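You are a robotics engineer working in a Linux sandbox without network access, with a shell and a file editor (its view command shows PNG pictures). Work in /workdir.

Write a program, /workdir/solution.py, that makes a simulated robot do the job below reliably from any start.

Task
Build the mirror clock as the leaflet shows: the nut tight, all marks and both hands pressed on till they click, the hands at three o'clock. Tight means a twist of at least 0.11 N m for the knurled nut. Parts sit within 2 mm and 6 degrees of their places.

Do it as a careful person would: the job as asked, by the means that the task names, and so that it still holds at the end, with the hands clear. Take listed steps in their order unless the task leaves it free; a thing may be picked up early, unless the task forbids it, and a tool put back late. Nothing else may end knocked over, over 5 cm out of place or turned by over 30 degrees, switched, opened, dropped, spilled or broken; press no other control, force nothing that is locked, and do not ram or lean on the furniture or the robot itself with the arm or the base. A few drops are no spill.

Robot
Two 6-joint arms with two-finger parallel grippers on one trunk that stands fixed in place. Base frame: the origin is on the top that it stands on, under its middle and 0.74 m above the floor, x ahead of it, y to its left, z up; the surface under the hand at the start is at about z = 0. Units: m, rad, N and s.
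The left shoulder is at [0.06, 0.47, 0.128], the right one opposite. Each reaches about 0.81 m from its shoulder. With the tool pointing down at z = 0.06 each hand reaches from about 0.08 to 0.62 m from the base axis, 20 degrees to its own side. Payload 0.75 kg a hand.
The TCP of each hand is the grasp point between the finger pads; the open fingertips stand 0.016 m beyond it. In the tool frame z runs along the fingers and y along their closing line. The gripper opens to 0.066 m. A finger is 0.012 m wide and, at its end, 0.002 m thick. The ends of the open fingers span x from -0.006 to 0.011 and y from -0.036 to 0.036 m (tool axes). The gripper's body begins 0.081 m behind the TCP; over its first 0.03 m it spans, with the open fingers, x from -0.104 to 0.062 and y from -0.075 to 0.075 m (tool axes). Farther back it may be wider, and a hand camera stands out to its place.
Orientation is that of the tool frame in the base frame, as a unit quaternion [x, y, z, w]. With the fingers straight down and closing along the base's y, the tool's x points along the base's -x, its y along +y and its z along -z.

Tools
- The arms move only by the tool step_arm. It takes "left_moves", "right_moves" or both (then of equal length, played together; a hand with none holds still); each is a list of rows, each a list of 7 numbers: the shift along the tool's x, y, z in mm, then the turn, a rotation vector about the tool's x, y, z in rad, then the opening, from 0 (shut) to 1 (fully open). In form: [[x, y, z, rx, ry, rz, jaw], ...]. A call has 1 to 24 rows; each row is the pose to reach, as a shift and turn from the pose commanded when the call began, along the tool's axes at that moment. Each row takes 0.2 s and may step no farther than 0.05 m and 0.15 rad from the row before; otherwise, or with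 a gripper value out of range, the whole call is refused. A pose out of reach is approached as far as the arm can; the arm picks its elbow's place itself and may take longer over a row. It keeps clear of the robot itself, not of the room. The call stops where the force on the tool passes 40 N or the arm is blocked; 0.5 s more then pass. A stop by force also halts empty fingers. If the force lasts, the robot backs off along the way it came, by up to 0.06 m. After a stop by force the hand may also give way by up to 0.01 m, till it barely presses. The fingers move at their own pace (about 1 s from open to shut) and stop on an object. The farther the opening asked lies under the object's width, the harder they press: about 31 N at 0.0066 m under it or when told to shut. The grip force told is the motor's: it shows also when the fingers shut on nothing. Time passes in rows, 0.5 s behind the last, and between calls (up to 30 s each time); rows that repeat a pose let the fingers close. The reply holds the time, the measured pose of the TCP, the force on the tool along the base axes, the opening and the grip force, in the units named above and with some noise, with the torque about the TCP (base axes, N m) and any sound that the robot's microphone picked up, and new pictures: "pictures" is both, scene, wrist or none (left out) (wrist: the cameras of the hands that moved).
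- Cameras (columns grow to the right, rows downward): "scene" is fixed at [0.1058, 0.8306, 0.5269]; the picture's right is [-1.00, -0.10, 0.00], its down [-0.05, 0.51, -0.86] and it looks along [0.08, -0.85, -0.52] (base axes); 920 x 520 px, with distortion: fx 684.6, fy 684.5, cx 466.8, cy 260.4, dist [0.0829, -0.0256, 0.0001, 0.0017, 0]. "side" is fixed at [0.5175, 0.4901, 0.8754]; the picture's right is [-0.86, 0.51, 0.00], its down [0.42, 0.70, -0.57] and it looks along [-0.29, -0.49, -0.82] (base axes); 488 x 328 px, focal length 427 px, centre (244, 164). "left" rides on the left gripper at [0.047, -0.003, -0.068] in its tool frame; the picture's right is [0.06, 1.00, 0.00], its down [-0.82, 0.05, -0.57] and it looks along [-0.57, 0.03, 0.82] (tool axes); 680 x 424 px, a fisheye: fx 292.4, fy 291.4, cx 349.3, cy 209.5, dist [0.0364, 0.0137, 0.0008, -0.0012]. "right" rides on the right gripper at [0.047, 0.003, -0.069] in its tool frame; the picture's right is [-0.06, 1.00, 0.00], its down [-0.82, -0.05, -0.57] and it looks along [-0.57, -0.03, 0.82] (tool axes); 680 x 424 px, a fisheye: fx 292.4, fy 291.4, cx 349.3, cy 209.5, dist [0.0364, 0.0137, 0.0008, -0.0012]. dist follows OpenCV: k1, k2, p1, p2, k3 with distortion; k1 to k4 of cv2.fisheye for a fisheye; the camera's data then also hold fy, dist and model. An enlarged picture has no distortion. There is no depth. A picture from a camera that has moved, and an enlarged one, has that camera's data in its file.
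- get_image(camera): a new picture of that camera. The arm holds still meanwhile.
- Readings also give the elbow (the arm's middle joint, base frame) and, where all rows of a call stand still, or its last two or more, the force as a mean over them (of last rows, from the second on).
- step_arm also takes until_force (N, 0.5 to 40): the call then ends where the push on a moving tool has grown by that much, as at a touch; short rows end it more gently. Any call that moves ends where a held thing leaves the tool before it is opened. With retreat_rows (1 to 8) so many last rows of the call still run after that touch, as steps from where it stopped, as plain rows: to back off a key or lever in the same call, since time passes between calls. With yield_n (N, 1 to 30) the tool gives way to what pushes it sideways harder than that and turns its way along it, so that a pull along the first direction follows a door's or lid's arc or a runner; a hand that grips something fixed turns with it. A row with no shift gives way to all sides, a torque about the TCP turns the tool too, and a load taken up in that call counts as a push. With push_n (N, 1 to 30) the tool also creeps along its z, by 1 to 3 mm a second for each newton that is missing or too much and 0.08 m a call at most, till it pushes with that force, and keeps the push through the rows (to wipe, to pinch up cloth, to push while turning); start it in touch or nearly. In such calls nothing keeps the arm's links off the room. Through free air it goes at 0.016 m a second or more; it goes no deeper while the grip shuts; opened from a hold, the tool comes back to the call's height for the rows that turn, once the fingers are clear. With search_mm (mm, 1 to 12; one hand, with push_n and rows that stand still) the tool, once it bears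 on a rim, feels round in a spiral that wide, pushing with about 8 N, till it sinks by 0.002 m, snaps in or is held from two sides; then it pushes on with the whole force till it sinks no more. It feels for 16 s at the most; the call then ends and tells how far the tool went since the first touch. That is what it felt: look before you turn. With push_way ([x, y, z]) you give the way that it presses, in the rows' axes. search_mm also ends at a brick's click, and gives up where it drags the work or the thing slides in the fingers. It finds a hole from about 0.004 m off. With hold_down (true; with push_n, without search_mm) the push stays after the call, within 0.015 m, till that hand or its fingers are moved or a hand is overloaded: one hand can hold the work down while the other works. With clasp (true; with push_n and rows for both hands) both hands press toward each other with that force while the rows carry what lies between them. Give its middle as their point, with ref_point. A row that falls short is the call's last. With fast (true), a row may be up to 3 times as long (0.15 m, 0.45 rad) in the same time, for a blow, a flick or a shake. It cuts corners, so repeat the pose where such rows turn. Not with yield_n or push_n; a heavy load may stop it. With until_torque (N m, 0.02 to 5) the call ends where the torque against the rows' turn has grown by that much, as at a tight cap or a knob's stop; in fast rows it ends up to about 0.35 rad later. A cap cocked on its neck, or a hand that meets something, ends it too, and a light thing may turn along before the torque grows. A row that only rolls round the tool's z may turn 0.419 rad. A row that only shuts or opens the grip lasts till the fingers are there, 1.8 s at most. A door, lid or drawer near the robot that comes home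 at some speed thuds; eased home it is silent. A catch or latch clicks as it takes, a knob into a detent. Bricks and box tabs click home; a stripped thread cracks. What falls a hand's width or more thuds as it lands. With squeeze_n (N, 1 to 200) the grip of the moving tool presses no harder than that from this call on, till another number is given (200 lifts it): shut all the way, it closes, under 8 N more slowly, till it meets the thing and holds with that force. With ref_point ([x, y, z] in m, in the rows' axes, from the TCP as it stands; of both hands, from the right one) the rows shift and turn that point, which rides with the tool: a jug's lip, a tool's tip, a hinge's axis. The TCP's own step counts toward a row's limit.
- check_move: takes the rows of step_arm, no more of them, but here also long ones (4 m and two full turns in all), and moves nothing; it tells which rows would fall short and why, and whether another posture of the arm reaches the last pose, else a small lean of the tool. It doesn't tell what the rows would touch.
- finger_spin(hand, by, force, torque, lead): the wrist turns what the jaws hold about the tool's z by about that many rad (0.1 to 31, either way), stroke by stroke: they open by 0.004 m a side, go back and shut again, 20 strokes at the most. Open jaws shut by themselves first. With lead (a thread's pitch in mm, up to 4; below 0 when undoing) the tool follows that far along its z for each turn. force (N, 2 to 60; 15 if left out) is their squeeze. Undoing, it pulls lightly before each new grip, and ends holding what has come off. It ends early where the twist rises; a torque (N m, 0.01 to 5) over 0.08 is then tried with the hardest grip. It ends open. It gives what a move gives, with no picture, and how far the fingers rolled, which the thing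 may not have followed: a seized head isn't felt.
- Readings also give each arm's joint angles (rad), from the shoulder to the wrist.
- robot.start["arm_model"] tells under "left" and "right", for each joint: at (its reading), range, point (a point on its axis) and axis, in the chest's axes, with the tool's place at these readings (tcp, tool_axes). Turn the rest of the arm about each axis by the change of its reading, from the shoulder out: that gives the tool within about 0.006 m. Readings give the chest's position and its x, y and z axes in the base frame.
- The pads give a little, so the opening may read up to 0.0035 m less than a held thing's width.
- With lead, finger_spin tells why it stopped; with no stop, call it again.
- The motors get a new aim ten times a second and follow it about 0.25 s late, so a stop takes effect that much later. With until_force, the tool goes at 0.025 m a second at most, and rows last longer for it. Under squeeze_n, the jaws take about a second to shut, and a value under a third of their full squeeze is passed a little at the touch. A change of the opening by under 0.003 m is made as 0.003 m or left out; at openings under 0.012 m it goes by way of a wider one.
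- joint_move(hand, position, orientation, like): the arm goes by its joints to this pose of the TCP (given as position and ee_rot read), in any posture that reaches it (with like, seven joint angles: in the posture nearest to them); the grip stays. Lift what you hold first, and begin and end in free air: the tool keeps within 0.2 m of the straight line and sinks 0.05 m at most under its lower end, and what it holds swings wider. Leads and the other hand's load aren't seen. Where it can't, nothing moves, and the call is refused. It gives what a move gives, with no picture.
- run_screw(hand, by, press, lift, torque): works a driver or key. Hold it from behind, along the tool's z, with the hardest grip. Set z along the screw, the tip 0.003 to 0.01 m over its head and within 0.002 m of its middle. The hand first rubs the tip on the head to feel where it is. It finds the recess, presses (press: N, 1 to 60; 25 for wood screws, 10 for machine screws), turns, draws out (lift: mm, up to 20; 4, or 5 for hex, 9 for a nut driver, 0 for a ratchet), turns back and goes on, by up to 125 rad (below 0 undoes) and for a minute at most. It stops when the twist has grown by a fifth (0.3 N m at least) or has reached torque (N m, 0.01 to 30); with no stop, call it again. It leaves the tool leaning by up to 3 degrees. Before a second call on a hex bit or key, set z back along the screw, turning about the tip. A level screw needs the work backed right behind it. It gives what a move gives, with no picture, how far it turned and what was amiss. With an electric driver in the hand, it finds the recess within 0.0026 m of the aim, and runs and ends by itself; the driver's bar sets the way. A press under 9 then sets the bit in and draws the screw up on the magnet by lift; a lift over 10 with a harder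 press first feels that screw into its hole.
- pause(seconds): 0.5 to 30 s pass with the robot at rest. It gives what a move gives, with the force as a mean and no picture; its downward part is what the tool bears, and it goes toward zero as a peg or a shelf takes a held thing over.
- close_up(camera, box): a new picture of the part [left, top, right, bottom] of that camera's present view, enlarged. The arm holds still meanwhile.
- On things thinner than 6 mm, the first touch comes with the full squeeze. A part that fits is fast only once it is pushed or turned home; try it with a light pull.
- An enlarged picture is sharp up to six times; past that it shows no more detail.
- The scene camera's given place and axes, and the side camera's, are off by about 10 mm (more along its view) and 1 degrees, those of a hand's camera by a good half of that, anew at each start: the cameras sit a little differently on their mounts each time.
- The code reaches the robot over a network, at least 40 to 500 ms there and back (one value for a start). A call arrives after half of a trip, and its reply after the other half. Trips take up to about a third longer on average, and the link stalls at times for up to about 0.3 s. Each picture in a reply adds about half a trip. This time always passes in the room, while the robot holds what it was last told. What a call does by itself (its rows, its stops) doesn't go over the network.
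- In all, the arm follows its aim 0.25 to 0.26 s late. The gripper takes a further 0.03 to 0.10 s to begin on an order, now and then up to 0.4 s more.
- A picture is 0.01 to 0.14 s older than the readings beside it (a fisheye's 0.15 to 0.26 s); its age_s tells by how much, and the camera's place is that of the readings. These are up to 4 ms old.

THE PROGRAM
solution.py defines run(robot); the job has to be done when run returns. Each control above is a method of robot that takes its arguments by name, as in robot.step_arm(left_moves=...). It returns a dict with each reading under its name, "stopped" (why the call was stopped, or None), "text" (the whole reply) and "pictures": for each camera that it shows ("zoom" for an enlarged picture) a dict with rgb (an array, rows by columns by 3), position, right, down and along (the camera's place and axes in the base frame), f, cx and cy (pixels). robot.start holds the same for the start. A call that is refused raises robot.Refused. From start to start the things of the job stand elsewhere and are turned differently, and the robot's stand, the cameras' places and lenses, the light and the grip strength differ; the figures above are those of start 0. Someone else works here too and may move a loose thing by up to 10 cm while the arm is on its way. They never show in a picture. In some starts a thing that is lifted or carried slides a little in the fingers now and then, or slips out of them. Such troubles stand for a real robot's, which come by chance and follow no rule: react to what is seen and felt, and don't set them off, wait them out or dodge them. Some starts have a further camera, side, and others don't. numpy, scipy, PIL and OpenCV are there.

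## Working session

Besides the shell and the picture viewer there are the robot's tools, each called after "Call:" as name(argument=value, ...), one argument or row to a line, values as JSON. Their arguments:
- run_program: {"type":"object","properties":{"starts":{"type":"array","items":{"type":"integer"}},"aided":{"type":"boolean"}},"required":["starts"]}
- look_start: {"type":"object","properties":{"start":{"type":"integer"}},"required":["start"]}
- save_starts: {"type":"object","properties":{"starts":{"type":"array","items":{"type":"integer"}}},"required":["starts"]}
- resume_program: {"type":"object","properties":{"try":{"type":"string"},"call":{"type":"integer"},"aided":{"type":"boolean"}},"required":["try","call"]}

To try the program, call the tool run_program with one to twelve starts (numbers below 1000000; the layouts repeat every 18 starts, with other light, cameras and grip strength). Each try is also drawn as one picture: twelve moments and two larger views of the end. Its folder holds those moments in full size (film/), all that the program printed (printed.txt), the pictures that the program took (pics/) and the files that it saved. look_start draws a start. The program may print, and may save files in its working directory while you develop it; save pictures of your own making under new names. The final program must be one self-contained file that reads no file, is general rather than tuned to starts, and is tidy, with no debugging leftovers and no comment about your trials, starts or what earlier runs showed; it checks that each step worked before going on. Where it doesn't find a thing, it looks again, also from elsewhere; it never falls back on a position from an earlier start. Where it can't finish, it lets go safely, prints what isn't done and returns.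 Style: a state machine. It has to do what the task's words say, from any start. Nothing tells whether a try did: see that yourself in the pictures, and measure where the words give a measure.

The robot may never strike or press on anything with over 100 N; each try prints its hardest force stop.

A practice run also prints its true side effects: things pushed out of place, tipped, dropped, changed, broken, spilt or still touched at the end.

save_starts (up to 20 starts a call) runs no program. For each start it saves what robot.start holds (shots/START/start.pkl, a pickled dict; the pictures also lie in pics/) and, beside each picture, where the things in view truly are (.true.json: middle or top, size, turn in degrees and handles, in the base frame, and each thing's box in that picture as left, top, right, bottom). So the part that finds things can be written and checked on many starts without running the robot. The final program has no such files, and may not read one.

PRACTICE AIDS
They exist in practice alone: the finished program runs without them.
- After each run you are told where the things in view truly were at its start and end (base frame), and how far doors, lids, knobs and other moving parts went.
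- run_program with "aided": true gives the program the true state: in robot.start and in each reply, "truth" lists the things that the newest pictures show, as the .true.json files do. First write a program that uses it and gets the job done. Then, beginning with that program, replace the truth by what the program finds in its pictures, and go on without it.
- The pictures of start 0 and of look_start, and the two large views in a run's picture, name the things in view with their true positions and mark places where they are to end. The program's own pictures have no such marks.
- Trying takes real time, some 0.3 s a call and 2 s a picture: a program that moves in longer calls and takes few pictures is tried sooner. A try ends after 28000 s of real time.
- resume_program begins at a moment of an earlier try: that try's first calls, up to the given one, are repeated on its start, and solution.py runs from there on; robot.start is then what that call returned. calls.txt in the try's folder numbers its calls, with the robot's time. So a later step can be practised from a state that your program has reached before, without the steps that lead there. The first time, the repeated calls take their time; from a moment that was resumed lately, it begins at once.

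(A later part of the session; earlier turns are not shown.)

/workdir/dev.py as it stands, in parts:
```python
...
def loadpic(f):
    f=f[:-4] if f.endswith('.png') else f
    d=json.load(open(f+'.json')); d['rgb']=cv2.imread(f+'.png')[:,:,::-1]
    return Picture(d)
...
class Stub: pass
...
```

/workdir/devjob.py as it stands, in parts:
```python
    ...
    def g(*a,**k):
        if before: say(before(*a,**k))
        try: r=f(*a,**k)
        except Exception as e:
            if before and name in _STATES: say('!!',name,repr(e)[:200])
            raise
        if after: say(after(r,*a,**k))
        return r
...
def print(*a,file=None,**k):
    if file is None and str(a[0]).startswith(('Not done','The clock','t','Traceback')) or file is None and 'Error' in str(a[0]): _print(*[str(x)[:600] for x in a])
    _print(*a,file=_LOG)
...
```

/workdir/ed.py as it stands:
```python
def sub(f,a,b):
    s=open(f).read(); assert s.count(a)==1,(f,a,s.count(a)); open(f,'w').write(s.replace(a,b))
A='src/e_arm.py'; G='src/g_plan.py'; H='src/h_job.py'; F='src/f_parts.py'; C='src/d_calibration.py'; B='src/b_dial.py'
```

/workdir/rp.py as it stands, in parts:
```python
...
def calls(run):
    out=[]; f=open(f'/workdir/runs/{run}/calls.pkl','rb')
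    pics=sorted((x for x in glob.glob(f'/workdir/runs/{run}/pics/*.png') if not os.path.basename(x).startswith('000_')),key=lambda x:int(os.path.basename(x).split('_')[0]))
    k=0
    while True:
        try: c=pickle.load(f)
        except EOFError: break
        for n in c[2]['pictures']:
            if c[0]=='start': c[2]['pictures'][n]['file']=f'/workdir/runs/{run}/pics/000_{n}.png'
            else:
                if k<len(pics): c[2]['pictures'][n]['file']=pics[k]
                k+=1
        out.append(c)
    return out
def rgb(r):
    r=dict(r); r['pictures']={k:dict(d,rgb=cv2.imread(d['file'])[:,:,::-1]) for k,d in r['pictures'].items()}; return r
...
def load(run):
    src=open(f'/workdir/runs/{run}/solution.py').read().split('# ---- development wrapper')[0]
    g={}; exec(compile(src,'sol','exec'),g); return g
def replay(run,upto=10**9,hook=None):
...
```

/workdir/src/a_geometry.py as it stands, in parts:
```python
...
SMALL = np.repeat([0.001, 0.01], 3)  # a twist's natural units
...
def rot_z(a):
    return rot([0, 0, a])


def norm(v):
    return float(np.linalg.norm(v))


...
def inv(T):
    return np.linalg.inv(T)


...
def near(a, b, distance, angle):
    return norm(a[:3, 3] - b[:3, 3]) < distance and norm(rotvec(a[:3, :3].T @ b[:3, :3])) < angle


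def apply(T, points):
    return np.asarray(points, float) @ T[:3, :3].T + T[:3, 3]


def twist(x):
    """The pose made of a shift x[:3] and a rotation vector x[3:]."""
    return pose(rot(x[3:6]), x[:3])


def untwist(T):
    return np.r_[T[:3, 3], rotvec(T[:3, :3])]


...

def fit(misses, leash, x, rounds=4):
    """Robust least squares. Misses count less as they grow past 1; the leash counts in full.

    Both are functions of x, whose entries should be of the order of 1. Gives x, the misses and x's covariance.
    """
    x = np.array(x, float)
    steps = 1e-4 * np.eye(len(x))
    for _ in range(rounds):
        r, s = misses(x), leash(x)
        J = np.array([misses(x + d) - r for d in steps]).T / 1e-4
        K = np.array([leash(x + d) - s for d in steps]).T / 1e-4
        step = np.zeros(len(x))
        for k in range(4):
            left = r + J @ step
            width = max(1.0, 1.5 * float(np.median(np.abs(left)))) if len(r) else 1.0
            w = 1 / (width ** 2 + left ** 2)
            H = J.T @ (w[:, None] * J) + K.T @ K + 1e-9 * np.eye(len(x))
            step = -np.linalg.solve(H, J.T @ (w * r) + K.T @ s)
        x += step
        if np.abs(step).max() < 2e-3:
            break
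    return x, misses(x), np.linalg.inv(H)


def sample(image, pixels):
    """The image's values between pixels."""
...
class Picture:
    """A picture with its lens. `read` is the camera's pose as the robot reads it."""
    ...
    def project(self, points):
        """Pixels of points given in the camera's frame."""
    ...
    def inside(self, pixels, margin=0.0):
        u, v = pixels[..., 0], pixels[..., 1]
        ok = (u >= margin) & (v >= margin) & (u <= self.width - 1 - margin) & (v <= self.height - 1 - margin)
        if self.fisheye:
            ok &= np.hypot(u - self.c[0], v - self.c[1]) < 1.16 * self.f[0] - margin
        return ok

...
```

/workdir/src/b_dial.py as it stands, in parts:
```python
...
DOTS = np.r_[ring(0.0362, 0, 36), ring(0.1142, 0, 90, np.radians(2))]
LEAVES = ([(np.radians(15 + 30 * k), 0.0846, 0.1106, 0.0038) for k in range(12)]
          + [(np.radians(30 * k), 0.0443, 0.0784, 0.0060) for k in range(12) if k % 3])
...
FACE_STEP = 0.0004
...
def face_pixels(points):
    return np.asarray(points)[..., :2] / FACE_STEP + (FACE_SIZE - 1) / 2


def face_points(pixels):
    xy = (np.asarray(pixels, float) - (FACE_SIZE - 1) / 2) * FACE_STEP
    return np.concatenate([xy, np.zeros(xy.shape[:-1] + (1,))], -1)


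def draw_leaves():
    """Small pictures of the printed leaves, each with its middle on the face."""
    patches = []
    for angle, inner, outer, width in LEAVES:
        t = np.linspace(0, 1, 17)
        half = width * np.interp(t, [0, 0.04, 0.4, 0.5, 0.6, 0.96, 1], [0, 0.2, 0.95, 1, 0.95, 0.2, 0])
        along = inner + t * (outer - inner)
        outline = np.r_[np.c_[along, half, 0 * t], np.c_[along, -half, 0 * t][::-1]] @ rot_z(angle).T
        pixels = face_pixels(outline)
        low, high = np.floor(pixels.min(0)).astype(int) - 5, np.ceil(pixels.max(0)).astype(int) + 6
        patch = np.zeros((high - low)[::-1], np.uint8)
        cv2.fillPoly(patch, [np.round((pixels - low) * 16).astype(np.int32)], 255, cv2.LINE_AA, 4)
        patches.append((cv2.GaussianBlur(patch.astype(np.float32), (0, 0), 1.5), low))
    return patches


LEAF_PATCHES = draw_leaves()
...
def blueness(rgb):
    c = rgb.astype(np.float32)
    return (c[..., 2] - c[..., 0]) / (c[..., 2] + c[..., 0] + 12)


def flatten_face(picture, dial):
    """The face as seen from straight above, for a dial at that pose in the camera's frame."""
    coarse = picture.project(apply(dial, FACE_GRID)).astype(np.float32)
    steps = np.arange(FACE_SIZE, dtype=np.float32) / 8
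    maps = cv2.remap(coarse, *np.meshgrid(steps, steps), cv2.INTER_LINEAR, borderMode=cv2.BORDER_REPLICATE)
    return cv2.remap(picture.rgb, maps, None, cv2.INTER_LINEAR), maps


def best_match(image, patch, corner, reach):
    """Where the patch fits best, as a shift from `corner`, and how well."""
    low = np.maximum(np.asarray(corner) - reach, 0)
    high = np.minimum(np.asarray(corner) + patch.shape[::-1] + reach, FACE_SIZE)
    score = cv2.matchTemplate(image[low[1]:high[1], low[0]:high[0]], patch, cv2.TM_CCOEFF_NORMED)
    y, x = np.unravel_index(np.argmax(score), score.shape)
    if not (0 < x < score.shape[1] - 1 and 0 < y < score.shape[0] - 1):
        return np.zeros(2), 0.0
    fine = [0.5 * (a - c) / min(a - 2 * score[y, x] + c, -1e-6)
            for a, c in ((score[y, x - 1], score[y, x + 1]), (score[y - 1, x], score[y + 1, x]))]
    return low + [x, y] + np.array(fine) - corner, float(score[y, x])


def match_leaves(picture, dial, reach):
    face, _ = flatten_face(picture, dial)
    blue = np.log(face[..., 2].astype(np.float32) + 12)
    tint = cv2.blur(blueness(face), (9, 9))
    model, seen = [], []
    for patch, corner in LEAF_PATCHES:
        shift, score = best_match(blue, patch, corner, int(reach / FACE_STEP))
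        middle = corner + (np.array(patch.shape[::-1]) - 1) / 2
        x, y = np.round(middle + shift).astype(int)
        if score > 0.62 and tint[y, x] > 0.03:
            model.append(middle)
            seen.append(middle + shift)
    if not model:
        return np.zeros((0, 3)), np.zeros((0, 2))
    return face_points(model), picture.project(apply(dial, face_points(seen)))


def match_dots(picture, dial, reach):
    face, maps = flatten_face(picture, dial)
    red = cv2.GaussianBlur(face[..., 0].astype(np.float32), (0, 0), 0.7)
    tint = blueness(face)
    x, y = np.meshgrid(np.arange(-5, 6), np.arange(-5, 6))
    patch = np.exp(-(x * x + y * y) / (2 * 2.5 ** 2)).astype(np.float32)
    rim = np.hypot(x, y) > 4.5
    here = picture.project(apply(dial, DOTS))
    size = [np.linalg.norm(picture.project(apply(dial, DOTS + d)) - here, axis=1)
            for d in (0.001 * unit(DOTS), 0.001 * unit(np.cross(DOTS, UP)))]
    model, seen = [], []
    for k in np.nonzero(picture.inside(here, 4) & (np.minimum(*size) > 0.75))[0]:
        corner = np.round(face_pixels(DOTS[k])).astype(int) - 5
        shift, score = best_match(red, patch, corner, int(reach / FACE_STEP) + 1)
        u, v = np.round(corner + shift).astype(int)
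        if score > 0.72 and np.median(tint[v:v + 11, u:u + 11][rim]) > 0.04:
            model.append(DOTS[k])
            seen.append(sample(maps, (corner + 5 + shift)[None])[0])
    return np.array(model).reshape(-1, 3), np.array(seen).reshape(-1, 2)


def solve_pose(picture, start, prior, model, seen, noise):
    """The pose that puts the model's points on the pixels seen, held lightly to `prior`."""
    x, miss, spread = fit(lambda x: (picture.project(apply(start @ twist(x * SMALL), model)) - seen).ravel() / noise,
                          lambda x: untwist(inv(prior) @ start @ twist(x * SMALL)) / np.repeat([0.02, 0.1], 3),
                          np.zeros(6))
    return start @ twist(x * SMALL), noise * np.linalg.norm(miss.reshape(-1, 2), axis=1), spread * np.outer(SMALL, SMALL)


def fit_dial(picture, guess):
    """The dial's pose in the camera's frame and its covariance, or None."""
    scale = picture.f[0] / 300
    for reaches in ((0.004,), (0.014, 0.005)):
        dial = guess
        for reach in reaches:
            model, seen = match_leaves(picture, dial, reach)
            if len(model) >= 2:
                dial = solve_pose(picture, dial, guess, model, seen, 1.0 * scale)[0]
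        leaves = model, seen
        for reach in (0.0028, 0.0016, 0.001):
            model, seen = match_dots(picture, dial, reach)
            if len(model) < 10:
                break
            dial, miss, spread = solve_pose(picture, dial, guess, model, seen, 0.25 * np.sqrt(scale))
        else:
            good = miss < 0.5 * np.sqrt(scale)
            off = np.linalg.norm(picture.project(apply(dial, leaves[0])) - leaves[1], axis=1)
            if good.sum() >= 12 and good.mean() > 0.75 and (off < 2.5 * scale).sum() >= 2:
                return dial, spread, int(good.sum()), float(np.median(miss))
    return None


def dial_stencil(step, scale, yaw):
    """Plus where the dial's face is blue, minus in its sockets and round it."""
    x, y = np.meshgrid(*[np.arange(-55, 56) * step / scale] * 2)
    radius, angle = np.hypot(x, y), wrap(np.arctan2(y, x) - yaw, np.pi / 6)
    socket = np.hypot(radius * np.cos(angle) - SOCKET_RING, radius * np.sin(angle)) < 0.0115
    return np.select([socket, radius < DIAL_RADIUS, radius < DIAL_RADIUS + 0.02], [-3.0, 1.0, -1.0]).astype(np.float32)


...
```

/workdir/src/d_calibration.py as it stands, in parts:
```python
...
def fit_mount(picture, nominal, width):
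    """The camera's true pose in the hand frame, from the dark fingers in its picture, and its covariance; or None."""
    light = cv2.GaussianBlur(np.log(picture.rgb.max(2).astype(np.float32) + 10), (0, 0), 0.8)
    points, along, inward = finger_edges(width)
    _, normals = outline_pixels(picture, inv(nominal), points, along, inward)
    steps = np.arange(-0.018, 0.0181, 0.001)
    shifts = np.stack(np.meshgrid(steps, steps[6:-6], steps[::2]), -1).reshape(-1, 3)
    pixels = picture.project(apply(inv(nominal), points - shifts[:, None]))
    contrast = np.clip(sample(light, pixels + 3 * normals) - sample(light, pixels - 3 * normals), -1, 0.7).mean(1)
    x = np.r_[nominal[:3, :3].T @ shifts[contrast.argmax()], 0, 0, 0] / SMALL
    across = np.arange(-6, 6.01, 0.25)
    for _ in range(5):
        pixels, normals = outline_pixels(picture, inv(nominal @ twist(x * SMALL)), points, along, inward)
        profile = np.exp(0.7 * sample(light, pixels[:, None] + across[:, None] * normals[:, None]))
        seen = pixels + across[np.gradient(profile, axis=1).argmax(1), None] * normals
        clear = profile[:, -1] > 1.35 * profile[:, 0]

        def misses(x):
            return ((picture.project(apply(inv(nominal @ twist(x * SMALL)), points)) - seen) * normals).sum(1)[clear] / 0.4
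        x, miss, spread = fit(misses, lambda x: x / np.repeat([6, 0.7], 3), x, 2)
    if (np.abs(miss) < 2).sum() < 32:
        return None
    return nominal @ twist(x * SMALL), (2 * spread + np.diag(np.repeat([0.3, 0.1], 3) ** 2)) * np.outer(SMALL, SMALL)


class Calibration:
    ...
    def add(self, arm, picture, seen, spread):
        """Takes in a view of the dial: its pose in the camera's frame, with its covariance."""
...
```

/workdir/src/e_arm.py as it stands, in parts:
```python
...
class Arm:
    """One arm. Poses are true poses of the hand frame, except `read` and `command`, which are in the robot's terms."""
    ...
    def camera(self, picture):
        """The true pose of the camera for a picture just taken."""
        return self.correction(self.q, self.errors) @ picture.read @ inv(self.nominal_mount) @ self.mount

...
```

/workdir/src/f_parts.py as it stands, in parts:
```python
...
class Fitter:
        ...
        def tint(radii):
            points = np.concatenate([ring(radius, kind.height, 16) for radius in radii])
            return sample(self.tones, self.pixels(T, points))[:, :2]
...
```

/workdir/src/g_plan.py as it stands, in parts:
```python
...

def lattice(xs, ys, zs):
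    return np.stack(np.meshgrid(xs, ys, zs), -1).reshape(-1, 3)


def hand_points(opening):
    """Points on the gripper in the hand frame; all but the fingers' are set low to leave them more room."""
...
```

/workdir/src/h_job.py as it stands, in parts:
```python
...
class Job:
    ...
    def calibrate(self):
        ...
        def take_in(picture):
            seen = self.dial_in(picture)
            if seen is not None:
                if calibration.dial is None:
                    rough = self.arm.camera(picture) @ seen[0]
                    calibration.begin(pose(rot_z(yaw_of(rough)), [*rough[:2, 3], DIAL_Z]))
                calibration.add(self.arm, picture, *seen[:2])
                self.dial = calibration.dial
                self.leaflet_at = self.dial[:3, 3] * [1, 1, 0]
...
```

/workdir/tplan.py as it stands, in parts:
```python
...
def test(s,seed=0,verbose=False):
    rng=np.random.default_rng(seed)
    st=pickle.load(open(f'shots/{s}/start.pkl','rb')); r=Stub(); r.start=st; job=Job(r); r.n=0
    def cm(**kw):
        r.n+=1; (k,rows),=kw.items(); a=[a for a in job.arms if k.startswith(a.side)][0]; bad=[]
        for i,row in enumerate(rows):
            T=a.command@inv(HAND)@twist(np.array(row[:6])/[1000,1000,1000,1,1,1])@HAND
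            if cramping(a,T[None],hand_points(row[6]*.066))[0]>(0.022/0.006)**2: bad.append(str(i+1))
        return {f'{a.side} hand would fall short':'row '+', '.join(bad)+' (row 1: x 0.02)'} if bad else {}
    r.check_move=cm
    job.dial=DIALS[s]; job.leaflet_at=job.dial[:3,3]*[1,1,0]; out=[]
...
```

View /workdir/my/a.png

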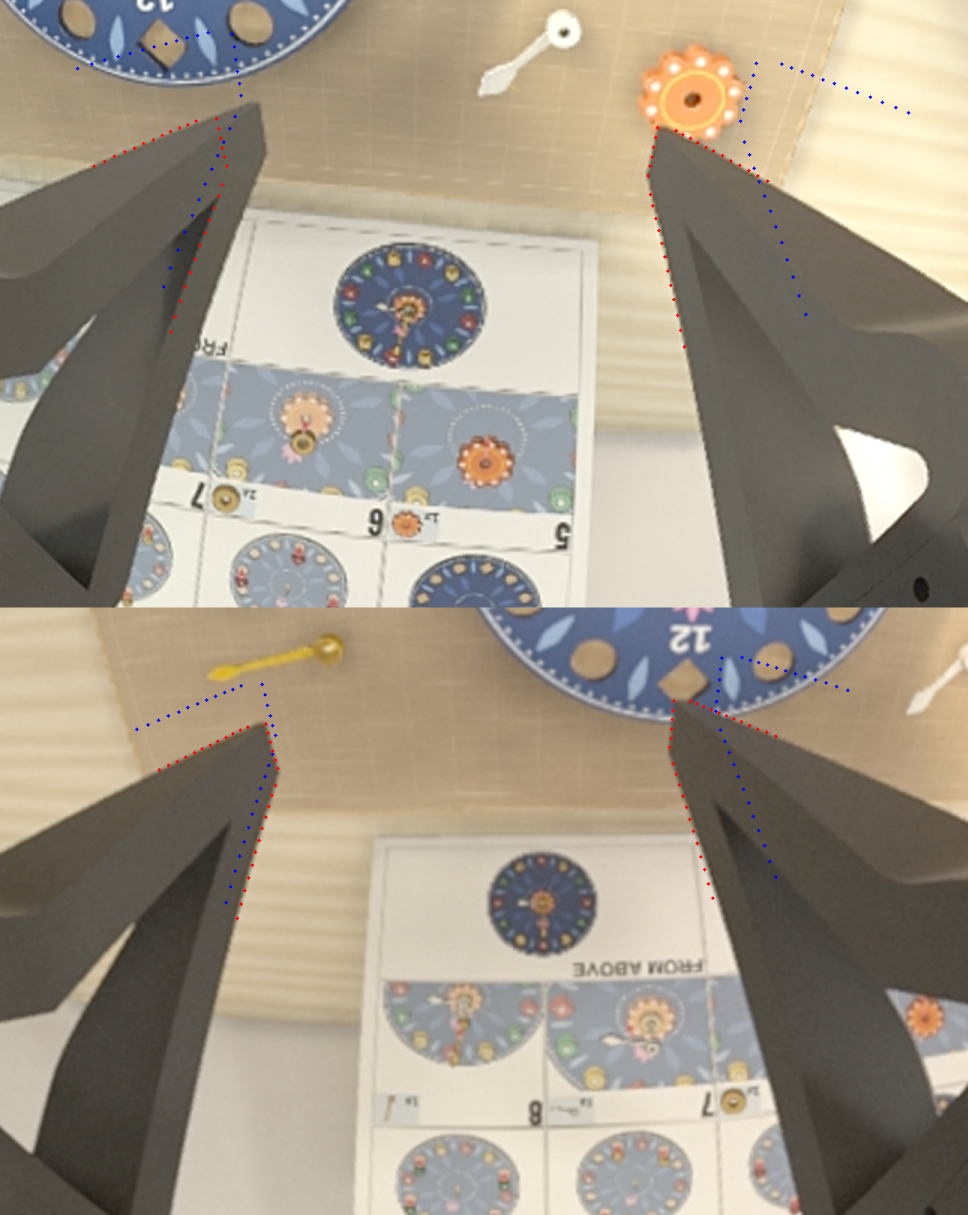

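```bash
cd /workdir && python3 - <<'E'
from ed import *
sub(C,"""    steps = np.arange(-0.018, 0.0181, 0.001)
    shifts = np.stack(np.meshgrid(steps, steps[6:-6], steps[::2]), -1).reshape(-1, 3)
    pixels = picture.project(apply(inv(nominal), points - shifts[:, None]))
    contrast = np.clip(sample(light, pixels + 3 * normals) - sample(light, pixels - 3 * normals), -1, 0.7).mean(1)
    x = np.r_[nominal[:3, :3].T @ shifts[contrast.argmax()], 0, 0, 0] / SMALL
""","""    shifts = lattice(np.arange(-22, 23), np.arange(-22, 23), np.arange(-40, 41, 2.5))
    pixels = picture.project(apply(inv(nominal), points) - 0.001 * shifts[:, None])
    contrast = np.clip(sample(light, pixels + 3 * normals) - sample(light, pixels - 3 * normals), -1, 0.7).mean(1)
    x = np.r_[shifts[contrast.argmax()], 0, 0, 0]
""")
sub(C,"lambda x: x / np.repeat([6, 0.7], 3), x, 2)","lambda x: x / [6, 6, 12, 0.7, 0.7, 0.7], x, 2)")
sub(G,'''def lattice(xs, ys, zs):
    return np.stack(np.meshgrid(xs, ys, zs), -1).reshape(-1, 3)


''','')
sub('src/a_geometry.py','def fit(misses','''def lattice(xs, ys, zs):
    return np.stack(np.meshgrid(xs, ys, zs), -1).reshape(-1, 3)


def fit(misses''')
sub(C,"""    if (np.abs(miss) < 2).sum() < 32:
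""","""    global DBG; DBG=(np.abs(miss) < 2).sum(), clear.sum(), np.median(np.abs(miss)), contrast.max()
    if (np.abs(miss) < 2).sum() < 32:
""")
E
cat > tmount.py <<'E'
from dev import *
import rp,time
items=[(f'shot{s}',pickle.load(open(f'shots/{s}/start.pkl','rb'))) for s in range(18)]
for run in sorted(os.listdir('runs')):
    if run.startswith('016'): items.append((run,rp.rgb(rp.calls(run)[0][2])))
X=[]
for nm,st in items:
    r=Stub(); r.start=st; o=[]
    for side in('left','right'):
        a=Arm(r,side); t=time.time(); f=fit_mount(Picture(st['pictures'][side]),a.nominal_mount,a.width)
        x=None if f is None else untwist(inv(a.nominal_mount)@f[0])*1000
        o.append(f"{None if x is None else np.round(x).astype(int).tolist()} {DBG[0]}/{DBG[1]} m{DBG[2]:.2f} c{DBG[3]:.2f}".replace(', ',','))
        if x is not None: X.append(x)
    print(nm,*o)
print(np.mean(X,0),np.std(X,0),time.time()-t)
E
python3 tmount.py
```

```text
Traceback (most recent call last):
  File "/workdir/tmount.py", line 12, in <module>
    o.append(f"{None if x is None else np.round(x).astype(int).tolist()} {DBG[0]}/{DBG[1]} m{DBG[2]:.2f} c{DBG[3]:.2f}".replace(', ',','))
                                                                          ^^^
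NameError: name 'DBG' is not defined
```

```bash
cd /workdir && sed -i 's/^from dev import \*/from dev import *\nimport dev/; s/DBG\[/dev.DBG[/g' tmount.py && python3 tmount.py
```

```text
shot0 [-5,0,-6,2,-8,-1] 56/57 m0.59 c0.66 [-2,1,4,-8,1,3] 58/58 m0.58 c0.65
shot1 [4,4,7,-12,7,0] 60/60 m0.60 c0.69 [0,0,-10,-3,-2,18] 52/55 m0.53 c0.61
shot2 [2,3,1,-1,3,-6] 59/59 m0.59 c0.70 [4,-2,-3,-3,16,13] 60/60 m0.62 c0.68
shot3 [3,5,-13,0,11,-6] 57/60 m0.59 c0.70 [0,-1,1,-4,6,-2] 59/60 m0.59 c0.70
shot4 [0,-2,0,0,2,1] 54/58 m0.47 c0.67 [-2,1,2,8,-4,0] 57/60 m0.56 c0.68
shot5 [-2,4,-14,-1,-2,3] 56/60 m0.66 c0.68 [2,-3,-4,8,5,-2] 57/60 m0.44 c0.66
shot6 [-1,4,2,3,-16,3] 53/56 m0.62 c0.64 [-2,1,5,-5,-5,1] 53/59 m0.68 c0.66
shot7 [1,-3,1,-8,-1,6] 60/60 m0.64 c0.70 [0,3,6,-8,2,-13] 55/60 m0.62 c0.66
shot8 [2,1,5,1,3,0] 47/49 m0.58 c0.60 [6,3,-3,1,9,16] 44/51 m0.53 c0.61
shot9 [0,0,0,8,-1,-4] 55/58 m0.60 c0.66 [-1,-5,-5,4,2,6] 58/60 m0.61 c0.70
shot10 [0,1,-10,9,-2,1] 60/60 m0.62 c0.70 [0,-1,-8,6,3,3] 59/60 m0.55 c0.70
shot11 [1,-5,-4,10,5,4] 58/60 m0.58 c0.69 [-1,1,13,-3,6,7] 53/60 m0.65 c0.66
shot12 [-1,1,9,-9,-5,-8] 60/60 m0.61 c0.70 [1,3,1,-10,3,5] 60/60 m0.51 c0.70
shot13 [-3,4,8,-2,-13,-4] 55/58 m0.61 c0.67 [1,1,16,-8,-2,-9] 54/60 m0.62 c0.68
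shot14 [-5,0,-16,4,-1,-10] 56/57 m0.57 c0.67 [-2,-5,-1,4,-1,-12] 56/60 m0.62 c0.67
shot15 [4,2,-3,0,9,-7] 60/60 m0.53 c0.70 [2,2,1,3,8,6] 59/60 m0.61 c0.70
shot16 [1,4,-8,0,-8,-2] 60/60 m0.55 c0.70 [-5,-8,9,5,-17,-2] 59/60 m0.59 c0.70
shot17 [-1,-1,9,-8,-11,-9] 54/59 m0.58 c0.65 [-2,-1,-10,-2,-2,5] 58/60 m0.63 c0.68
016_start18 [-1,-2,10,-9,8,18] 50/54 m0.65 c0.61 [-1,-4,-1,12,2,-4] 54/57 m0.60 c0.65
016_start19 [-1,-2,-3,-2,-2,2] 51/54 m0.60 c0.65 [-4,1,-2,2,-5,-3] 59/60 m0.52 c0.70
016_start20 [-7,1,3,-5,-20,-10] 59/60 m0.62 c0.70 [1,-7,-14,5,6,6] 55/59 m0.57 c0.70
016_start23 [-1,2,-8,-7,1,6] 57/59 m0.57 c0.69 [0,6,7,-10,11,-3] 59/60 m0.55 c0.67
016_start24 [2,5,-9,-6,6,1] 60/60 m0.58 c0.69 [0,6,-3,0,7,-1] 55/60 m0.86 c0.65
016_start25 [1,1,4,-3,2,6] 60/60 m0.65 c0.70 [0,0,5,-7,8,-3] 60/60 m0.61 c0.70
016_start26 [1,0,-8,0,10,6] 58/60 m0.62 c0.69 [4,4,2,-7,12,9] 55/58 m0.57 c0.66
016_start27 [1,-1,-2,0,1,-4] 60/60 m0.52 c0.70 [-1,-4,-4,4,6,4] 60/60 m0.60 c0.70
016_start29 [2,7,-3,-5,0,-11] 52/59 m0.69 c0.65 [1,3,-9,2,-6,-1] 52/59 m0.49 c0.68
016_start31 [6,-5,-28,10,1,-6] 57/59 m0.59 c0.66 [3,-4,-13,8,8,2] 51/55 m0.63 c0.65
016_start32 [3,4,-5,1,-1,1] 59/60 m0.69 c0.68 [2,1,-3,-4,13,8] 54/56 m0.57 c0.66
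016_start34 [-1,-2,0,1,-10,-9] 60/60 m0.51 c0.70 [-2,0,-1,-6,0,-4] 60/60 m0.47 c0.70
[ 0.0613  0.3354 -1.7167 -0.7254  0.9641  0.2435] [2.5189 3.26   7.7534 5.8703 7.3523 6.9207] 0.4840278625488281
```

```bash
cd /workdir && python3 - <<'E'
from ed import *
sub(C,"np.arange(-22, 23), np.arange(-22, 23)","np.arange(-18, 19), np.arange(-18, 19)")
sub(C,"[6, 6, 12, 0.7, 0.7, 0.7]","[4, 4, 10, 0.7, 0.7, 0.7]")
sub(C,"""    global DBG; DBG=(np.abs(miss) < 2).sum(), clear.sum(), np.median(np.abs(miss)), contrast.max()
    if (np.abs(miss) < 2).sum() < 32:""","    if (np.abs(miss) < 2).sum() < 38:")
E
grep -v '^  \[' runs/016_start23/log.txt | grep -B12 -A22 -m1 "^!!" | cut -c1-170; grep -B2 "^!!" runs/016_start23/log.txt runs/016_start26/log.txt| grep -o "start.*pic[0-9]*"; cat mont.py
```

```text
== choose r red mark at 6 t281 call194 w999
  no grasp
  grasp r c0.9 [206.2, -283.5, 14.1] t11.5 y50.0 head-0.03 w0.022 held [-2.4, 0.0, -7.8] t11.5 y-50.0
== look r yellow mark at 1 t281 call195 w1001 at [205.7, -284.1, 14.0]
glance g1[271,-239] y1[404,-159] y2[271,-184] y2[203,-282] things 13
recognise yellow mark s0.98 [201.8, -283.6, 8.8] t0.1 y0.4
== pick r yellow mark at 1 t287 call200 w1027
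  grasp r c0.9 [202.3, -283.0, 16.9] t11.5 y50.4 head-0.04 w0.022 held [-2.4, 0.0, -7.8] t11.4 y-50.0
   settled off [-0.7, 0.5, -0.0, 5.3, 1.2, -2.8]
   settled off [0.1, -1.4, -0.4, -2.6, -6.3, -3.4]
== carry r yellow mark at 1 t298 call207 w1058
seating [389.7, -5.2, 38.4] t11.4 y55.3
!! carry Trouble('the dial is not in sight')
yellow mark at 1, carry: the dial is not in sight
== recover r yellow mark at 1 t302 call210 w1085
== find_dial r yellow mark at 1 t306 call211 w1098
dial [306.8, 43.8, 35.8] t0.1 y0.3
== recover r yellow mark at 1 t308 call214 w1122
== carry r yellow mark at 1 t311 call215 w1125
seating [390.0, -5.8, 37.2] t11.5 y55.3
!! carry Trouble('the dial is not in sight')
yellow mark at 1, carry: the dial is not in sight
== recover r yellow mark at 1 t314 call218 w1146
== find_dial r yellow mark at 1 t317 call219 w1154
dial [308.4, 44.3, 36.6] t0.3 y0.2
== recover r yellow mark at 1 t320 call222 w1175
== carry r yellow mark at 1 t323 call223 w1179
seating [391.5, -5.4, 38.0] t11.7 y55.2
!! carry Trouble('the dial is not in sight')
yellow mark at 1, carry: the dial is not in sight
== recover r yellow mark at 1 t326 call226 w1200
== find_dial r yellow mark at 1 t330 call227 w1208
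dial [305.5, 43.1, 35.2] t0.2 y0.3
== recover r yellow mark at 1 t332 call230 w1224
== set_down r yellow mark at 1 t334 call231 w1230
start23/log.txt-  [210 get_image pic39
start23/log.txt-  [218 get_image pic41
start23/log.txt-  [226 get_image pic43
start23/log.txt-  [254 get_image pic49
start23/log.txt-  [262 get_image pic51
start23/log.txt-  [270 get_image pic53
start23/log.txt-  [299 get_image pic59
start26/log.txt-  [241 get_image pic49
import sys,cv2,numpy as np
def mont(files,out,cols=3,w=680):
    ims=[]
    for f in files:
        im=cv2.imread(f) if isinstance(f,str) else f.copy()
        im=cv2.resize(im,(w,int(round(w*im.shape[0]/im.shape[1]))),interpolation=cv2.INTER_AREA)
        if isinstance(f,str): cv2.putText(im,f.split('/')[-1][:-4],(3,16),0,0.55,(0,0,255),2)
        ims.append(im)
    rows=[]
    for i in range(0,len(ims),cols):
        r=ims[i:i+cols]; h=max(x.shape[0] for x in r)
        r=[np.pad(x,((0,h-x.shape[0]),(0,0),(0,0))) for x in r]
        while len(r)<cols: r.append(np.zeros_like(r[0]))
        rows.append(np.hstack(r))
    cv2.imwrite(out,np.vstack(rows))
if __name__=='__main__':
    mont(sys.argv[4:],sys.argv[1],int(sys.argv[2]),int(sys.argv[3]))
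```

```bash
cd /workdir && cat > dfail.py <<'E'
# replays runs and collects (picture, guess) of every dial fit
from dev import *
import rp,sys
for run in sys.argv[1:]:
    L=[]
    def hook(g,job):
        f=g['Job'].dial_in
        def di(s,p):
            guess=None if s.dial is None else inv(s.arm.camera(p))@s.dial
            r=f(s,p); d=list(s.robot.last['pictures'].values())[0]
            L.append(dict(file=d['file'],guess=guess,fit=r,cam=s.arm.camera(p),run=run,cal=s.calibrated)); return r
        g['Job'].dial_in=di
    try: rp.replay(run,hook=hook)
    except AssertionError as e: print('diverged',e)
    pickle.dump(L,open(f'my/dials_{run}.pkl','wb')); print(run,len(L),sum(x['fit'] is None for x in L),flush=True)
E
(python3 dfail.py 016_start23 016_start20 016_start24 > /tmp/a.log 2>&1 &) ; python3 dfail.py 016_start26 016_start29 2>&1 | grep "^016\|div"; sleep 20; grep "^016\|div" /tmp/a.log; python3 - <<'E'
from dev import *
ims=[]
for run in('016_start23','016_start26'):
    L=[x for x in pickle.load(open(f'my/dials_{run}.pkl','rb')) if x['fit'] is None and x['cal']]
    x=L[0]; p=loadpic(x['file']); im=cv2.resize(p.rgb[:,:,::-1],None,fx=1.5,fy=1.5)
    for u in p.project(apply(x['guess'],DOTS)): cv2.circle(im,tuple(int(v) for v in u*1.5),1,(0,0,255),-1)
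    ims.append(im)
    for reach in(0.004,0.014): print(run,reach,len(match_leaves(p,x['guess'],reach)[0]),[len(match_dots(p,x['guess'],r)[0]) for r in(0.0028,0.0016)])
cv2.imwrite('my/a.png',np.vstack(ims))
E
```

```text
016_start26 47 1
016_start29 40 0
016_start23 30 8
016_start20 28 0
016_start23 0.004 1 [27, 0]
016_start23 0.014 2 [27, 0]
016_start26 0.004 3 [45, 39]
016_start26 0.014 3 [45, 39]
```

View /workdir/my/a.png

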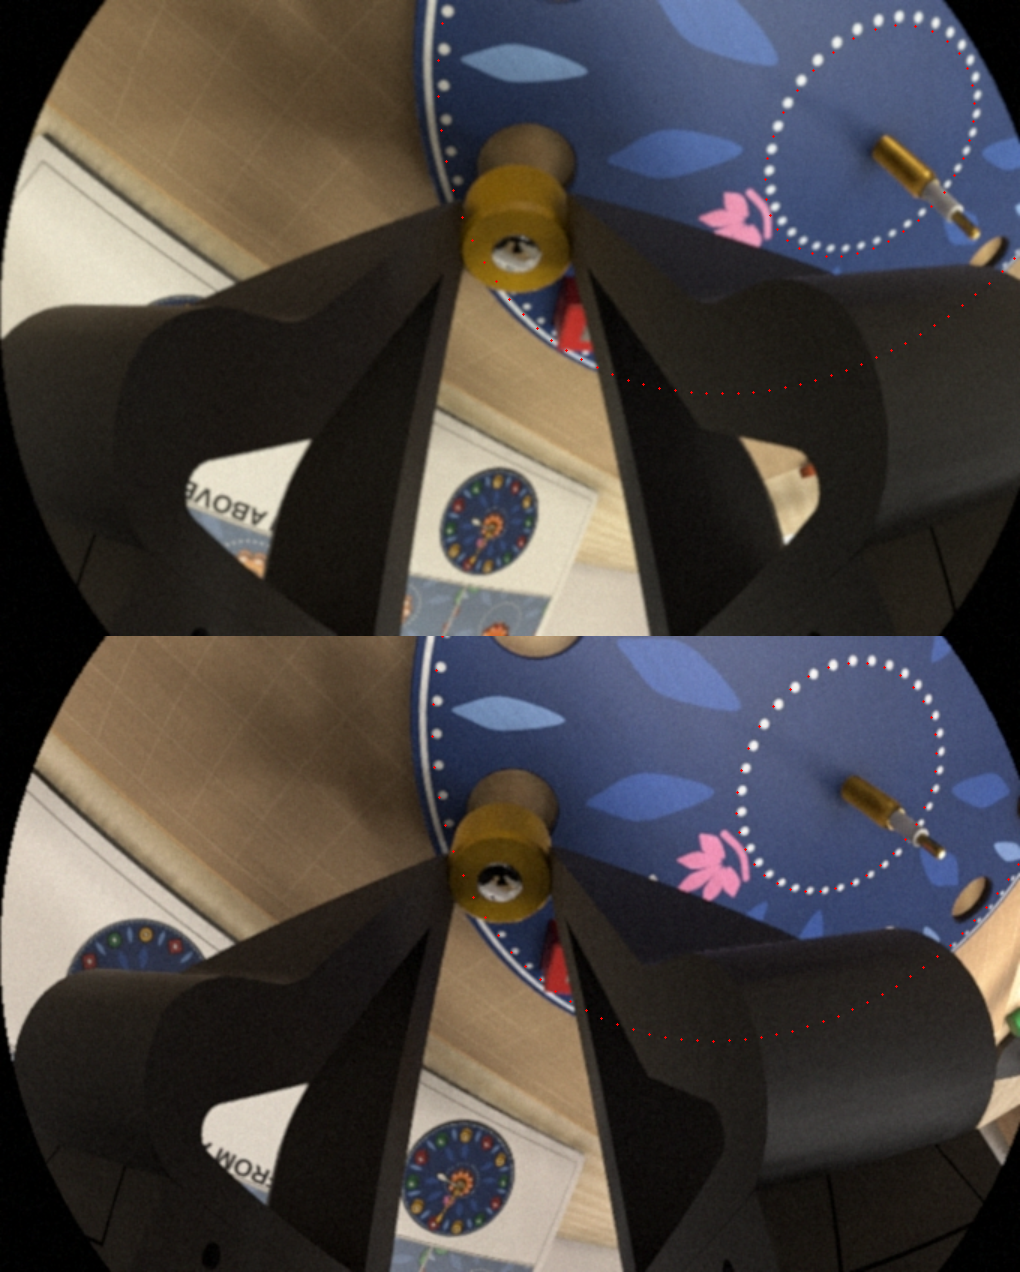

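```bash
cd /workdir && python3 - <<'E'
from dev import *
import dev
for run in('016_start23','016_start26'):
    for x in [x for x in pickle.load(open(f'my/dials_{run}.pkl','rb')) if x['fit'] is None and x['cal']][:3]:
        p=loadpic(x['file']); g=x['guess']
        face,_=flatten_face(p,g); blue=np.log(face[...,2].astype(np.float32)+12); tint=cv2.blur(blueness(face),(9,9))
        o=[]
        for k,(patch,corner) in enumerate(LEAF_PATCHES):
            sh,sc=best_match(blue,patch,corner,15)
            mid=corner+(np.array(patch.shape[::-1])-1)/2; u,v=np.round(mid+sh).astype(int)
            if sc>0.5: o.append(f'{k}:{np.round(sh*.4,1)} s{sc:.2f} t{tint[v,u]:.2f} in{int(p.inside(p.project(apply(g,face_points(mid)))))}')
        d=g; info=[]
        for reach in(0.0028,0.0016,0.001):
            m,s=match_dots(p,d,reach)
            if len(m)<10: break
            d,miss,sp=solve_pose(p,d,g,m,s,0.25); info.append((len(m),int((miss<.5).sum()),int((np.linalg.norm(m,axis=1)>.1).sum())))
        print(run,o,info,np.round(untwist(inv(g)@d)*1000,1))
E
```

```text
016_start23 ['10:[-2.3 -1.1] s0.71 t0.20 in1', '19:[-4.4 -1.2] s0.71 t0.32 in1'] [(27, 25, 6), (37, 37, 8), (37, 37, 8)] [-2.3 -1.2 -1.5 -2.6  0.6  1. ]
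016_start23 ['10:[-2.4 -0.8] s0.89 t0.20 in1', '11:[-0.4 -2.3] s0.52 t-0.17 in1', '19:[-3.5 -0.4] s0.60 t0.33 in1'] [(40, 38, 9), (44, 44, 9), (44, 44, 9)] [-2.7 -0.9  0.1 -2.3  3.1  2.4]
016_start23 ['10:[-3.9 -0.7] s0.71 t0.20 in1', '11:[ 1.  -0.4] s0.52 t-0.15 in1'] [(11, 0, 0)] [  2.8  -1.2   1.7 -15.1 -62.6  14.7]
016_start26 ['4:[ 3.7 -4. ] s0.57 t0.21 in1', '10:[-1.2 -0.4] s0.90 t0.21 in1', '14:[-3.2  4.3] s0.59 t0.34 in1', '15:[ 0.9 -0.6] s0.80 t0.33 in1', '19:[-2.6  0.5] s0.81 t0.32 in1'] [(45, 44, 10), (44, 43, 9), (44, 43, 9)] [-1.4 -0.3  0.3  3.   1.7  1.9]
```

```bash
cd /workdir && cat > meanface.py <<'E'
from dev import *
S=[]
for f in glob.glob('my/dials_016*.pkl'):
    for x in pickle.load(open(f,'rb')):
        if x['fit'] is not None and not x['cal']:
            p=loadpic(x['file']); face,maps=flatten_face(p,x['fit'][0]); face=face.astype(np.float32)
            ok=p.inside(maps,3)&(face.max(-1)>60); face[~ok]=np.nan; S.append(face)
M=np.nanmedian(np.array(S),0); M=np.nan_to_num(M).astype(np.uint8); np.save('my/meanface.npy',M)
im=cv2.resize(M[:,:,::-1],None,fx=2,fy=2,interpolation=cv2.INTER_CUBIC)
for angle,inner,outer,width in LEAVES:
    t=np.linspace(0,1,17); half=width*np.interp(t,[0,0.04,0.4,0.5,0.6,0.96,1],[0,0.2,0.95,1,0.95,0.2,0]); along=inner+t*(outer-inner)
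    o=np.r_[np.c_[along,half,0*t],np.c_[along,-half,0*t][::-1]]@rot_z(angle).T
    cv2.polylines(im,[np.round((face_pixels(o)+.25)*2).astype(np.int32)],True,(0,0,255),1)
cv2.imwrite('my/a.png',im[600:1362,600:1362])
blue=np.log(M[...,2].astype(np.float32)+12)
for k,(patch,corner) in enumerate(LEAF_PATCHES):
    sh,sc=best_match(blue,patch,corner,15); print(k,np.round(rot_z(-LEAVES[k][0])[:2,:2]@sh*.4,1),round(sc,2),end=' | ')
E
python3 meanface.py 2>&1 | tail -3
```

```text
0 [ 0.3 -0. ] 0.97 | 1 [ 0.  -0.1] 0.96 | 2 [0.2 0. ] 0.97 | 3 [ 0.1 -0. ] 0.98 | 4 [0.5 0. ] 0.97 | 5 [ 0.2 -0. ] 0.98 | 6 [0.3 0. ] 0.98 | 7 [ 0.5 -0. ] 0.97 | 8 [ 0.1 -0. ] 0.98 | 9 [ 0.2 -0.1] 0.97 | 10 [ 0.  -0.1] 0.96 | 11 [ 0.1 -0. ] 0.98 | 12 [ 0.4 -0.1] 0.96 | 13 [ 0.7 -0.1] 0.97 | 14 [ 0.9 -0.1] 0.97 | 15 [0.9 0.1] 0.97 | 16 [ 0.9 -0.1] 0.96 | 17 [ 0.8 -0. ] 0.98 | 18 [0.3 0. ] 0.97 | 19 [ 0.8 -0. ] 0.97 | 
```

View /workdir/my/a.png

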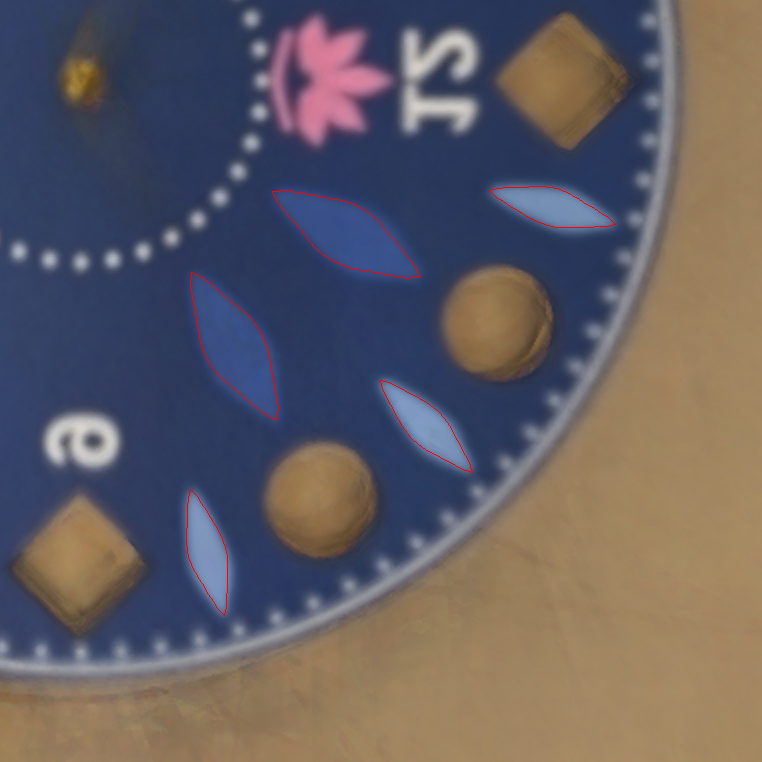

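```bash
cd /workdir && cp src/b_dial.py my/b_dial_016.py && python3 - <<'E'
from ed import *
sub(B,'''    """Small pictures of the printed leaves, each with its middle on the face."""''','''    """Small pictures of the printed leaves, each with a mask of its surroundings and its corner on the face."""''')
sub(B,"        patches.append((cv2.GaussianBlur(patch.astype(np.float32), (0, 0), 1.5), low))",
"""        mask = cv2.distanceTransform(np.uint8(patch == 0), cv2.DIST_L2, 3) < 5.5
        patches.append((cv2.GaussianBlur(patch.astype(np.float32), (0, 0), 1.5), np.uint8(mask), low))""")
sub(B,"def best_match(image, patch, corner, reach):","def best_match(image, patch, corner, reach, mask=None):")
sub(B,"patch, cv2.TM_CCOEFF_NORMED)\n","patch, cv2.TM_CCOEFF_NORMED, mask=mask)\n    score[~(np.abs(score) <= 1)] = 0\n")
sub(B,"""    for patch, corner in LEAF_PATCHES:
        shift, score = best_match(blue, patch, corner, int(reach / FACE_STEP))""","""    for patch, mask, corner in LEAF_PATCHES:
        shift, score = best_match(blue, patch, corner, int(reach / FACE_STEP), mask)""")
sub(B,"if score > 0.62 and","if score > 0.72 and")
s=open(B).read()
a=s.index('def fit_dial'); b=s.index('def dial_stencil')
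s=s[:a]+'''def fit_dial(picture, guess):
    """The dial's pose in the camera's frame and its covariance, or None. The dots place it; the leaves tell which is which."""
    noise = 0.25 * np.sqrt(picture.f[0] / 300)
    for reaches in ((0.005,), (0.014, 0.005), ()):
        dial = guess
        for reach in reaches:
            model, seen = match_leaves(picture, dial, reach)
            if len(model):
                dial = solve_pose(picture, dial, guess, model, seen, 6 * noise)[0]
        for reach in (0.0028, 0.0016, 0.001):
            model, seen = match_dots(picture, dial, reach)
            if len(model) < 10:
                break
            dial, miss, spread = solve_pose(picture, dial, guess, model, seen, noise)
        else:
            good = miss < 2 * noise
            if good.sum() >= 12 and good.mean() > 0.75:
                leaves = len(match_leaves(picture, dial, 0.0016)[0])
                if leaves >= (1 if near(dial, guess, 0.004, 0.02) else 2):
                    return dial, spread
    return None


'''+s[b:]
s=s.replace("/ np.repeat([0.02, 0.1], 3),","/ np.repeat([0.01, 0.04], 3),")
open(B,'w').write(s)
sub(H,"calibration.add(self.arm, picture, *seen[:2])","calibration.add(self.arm, picture, *seen)")
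E
cat > tdial2.py <<'E'
from dev import *
import time,dev
old={k:v for k,v in vars(dev).items()}; exec(open('my/b_dial_016.py').read(),old)
rng=np.random.default_rng(int(sys.argv[1])); R={n:Counter() for n in('old','new')}; T=Counter()
L=[x for f in sorted(glob.glob('my/dials_016*.pkl')) for x in pickle.load(open(f,'rb')) if x['guess'] is not None and x['cal']]
for x in L[int(sys.argv[1])::2]:
    p=loadpic(x['file']); r0=fit_dial(p,x['guess'])
    if r0 is None: print('NONE',x['file'],x['fit'] is None); continue
    if x['fit'] is not None and not near(r0[0],x['fit'][0],0.0005,0.006): print('DIFF',x['file'],np.round(untwist(inv(r0[0])@x['fit'][0])*1000,1))
    for s in(0.003,0.007):
        g=r0[0]@twist(rng.normal(size=6)*[s,s,s/3,.005,.005,2*s])
        for n,f in(('old',old['fit_dial']),('new',fit_dial)):
            t=time.time(); r=f(p,g); T[n]+=time.time()-t
            R[n][s,'none' if r is None else 'ok' if near(r[0],r0[0],0.001,0.01) else 'WRONG']+=1
for n in R: print(n,sorted(R[n].items()),T[n])
E
python3 tdial2.py 0 > /tmp/a.log 2>&1 & python3 tdial2.py 1; wait; cat /tmp/a.log
```

```text
old [((0.003, 'WRONG'), 1), ((0.003, 'none'), 3), ((0.003, 'ok'), 66), ((0.007, 'none'), 5), ((0.007, 'ok'), 65)] 18.24043107032776
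new [((0.003, 'none'), 1), ((0.003, 'ok'), 69), ((0.007, 'none'), 4), ((0.007, 'ok'), 66)] 28.71369767189026
NONE /workdir/runs/016_start23/pics/262_right.png True
old [((0.003, 'none'), 4), ((0.003, 'ok'), 66), ((0.007, 'none'), 9), ((0.007, 'ok'), 61)] 16.93763256072998
new [((0.003, 'none'), 1), ((0.003, 'ok'), 69), ((0.007, 'none'), 6), ((0.007, 'ok'), 64)] 28.11476492881775
```

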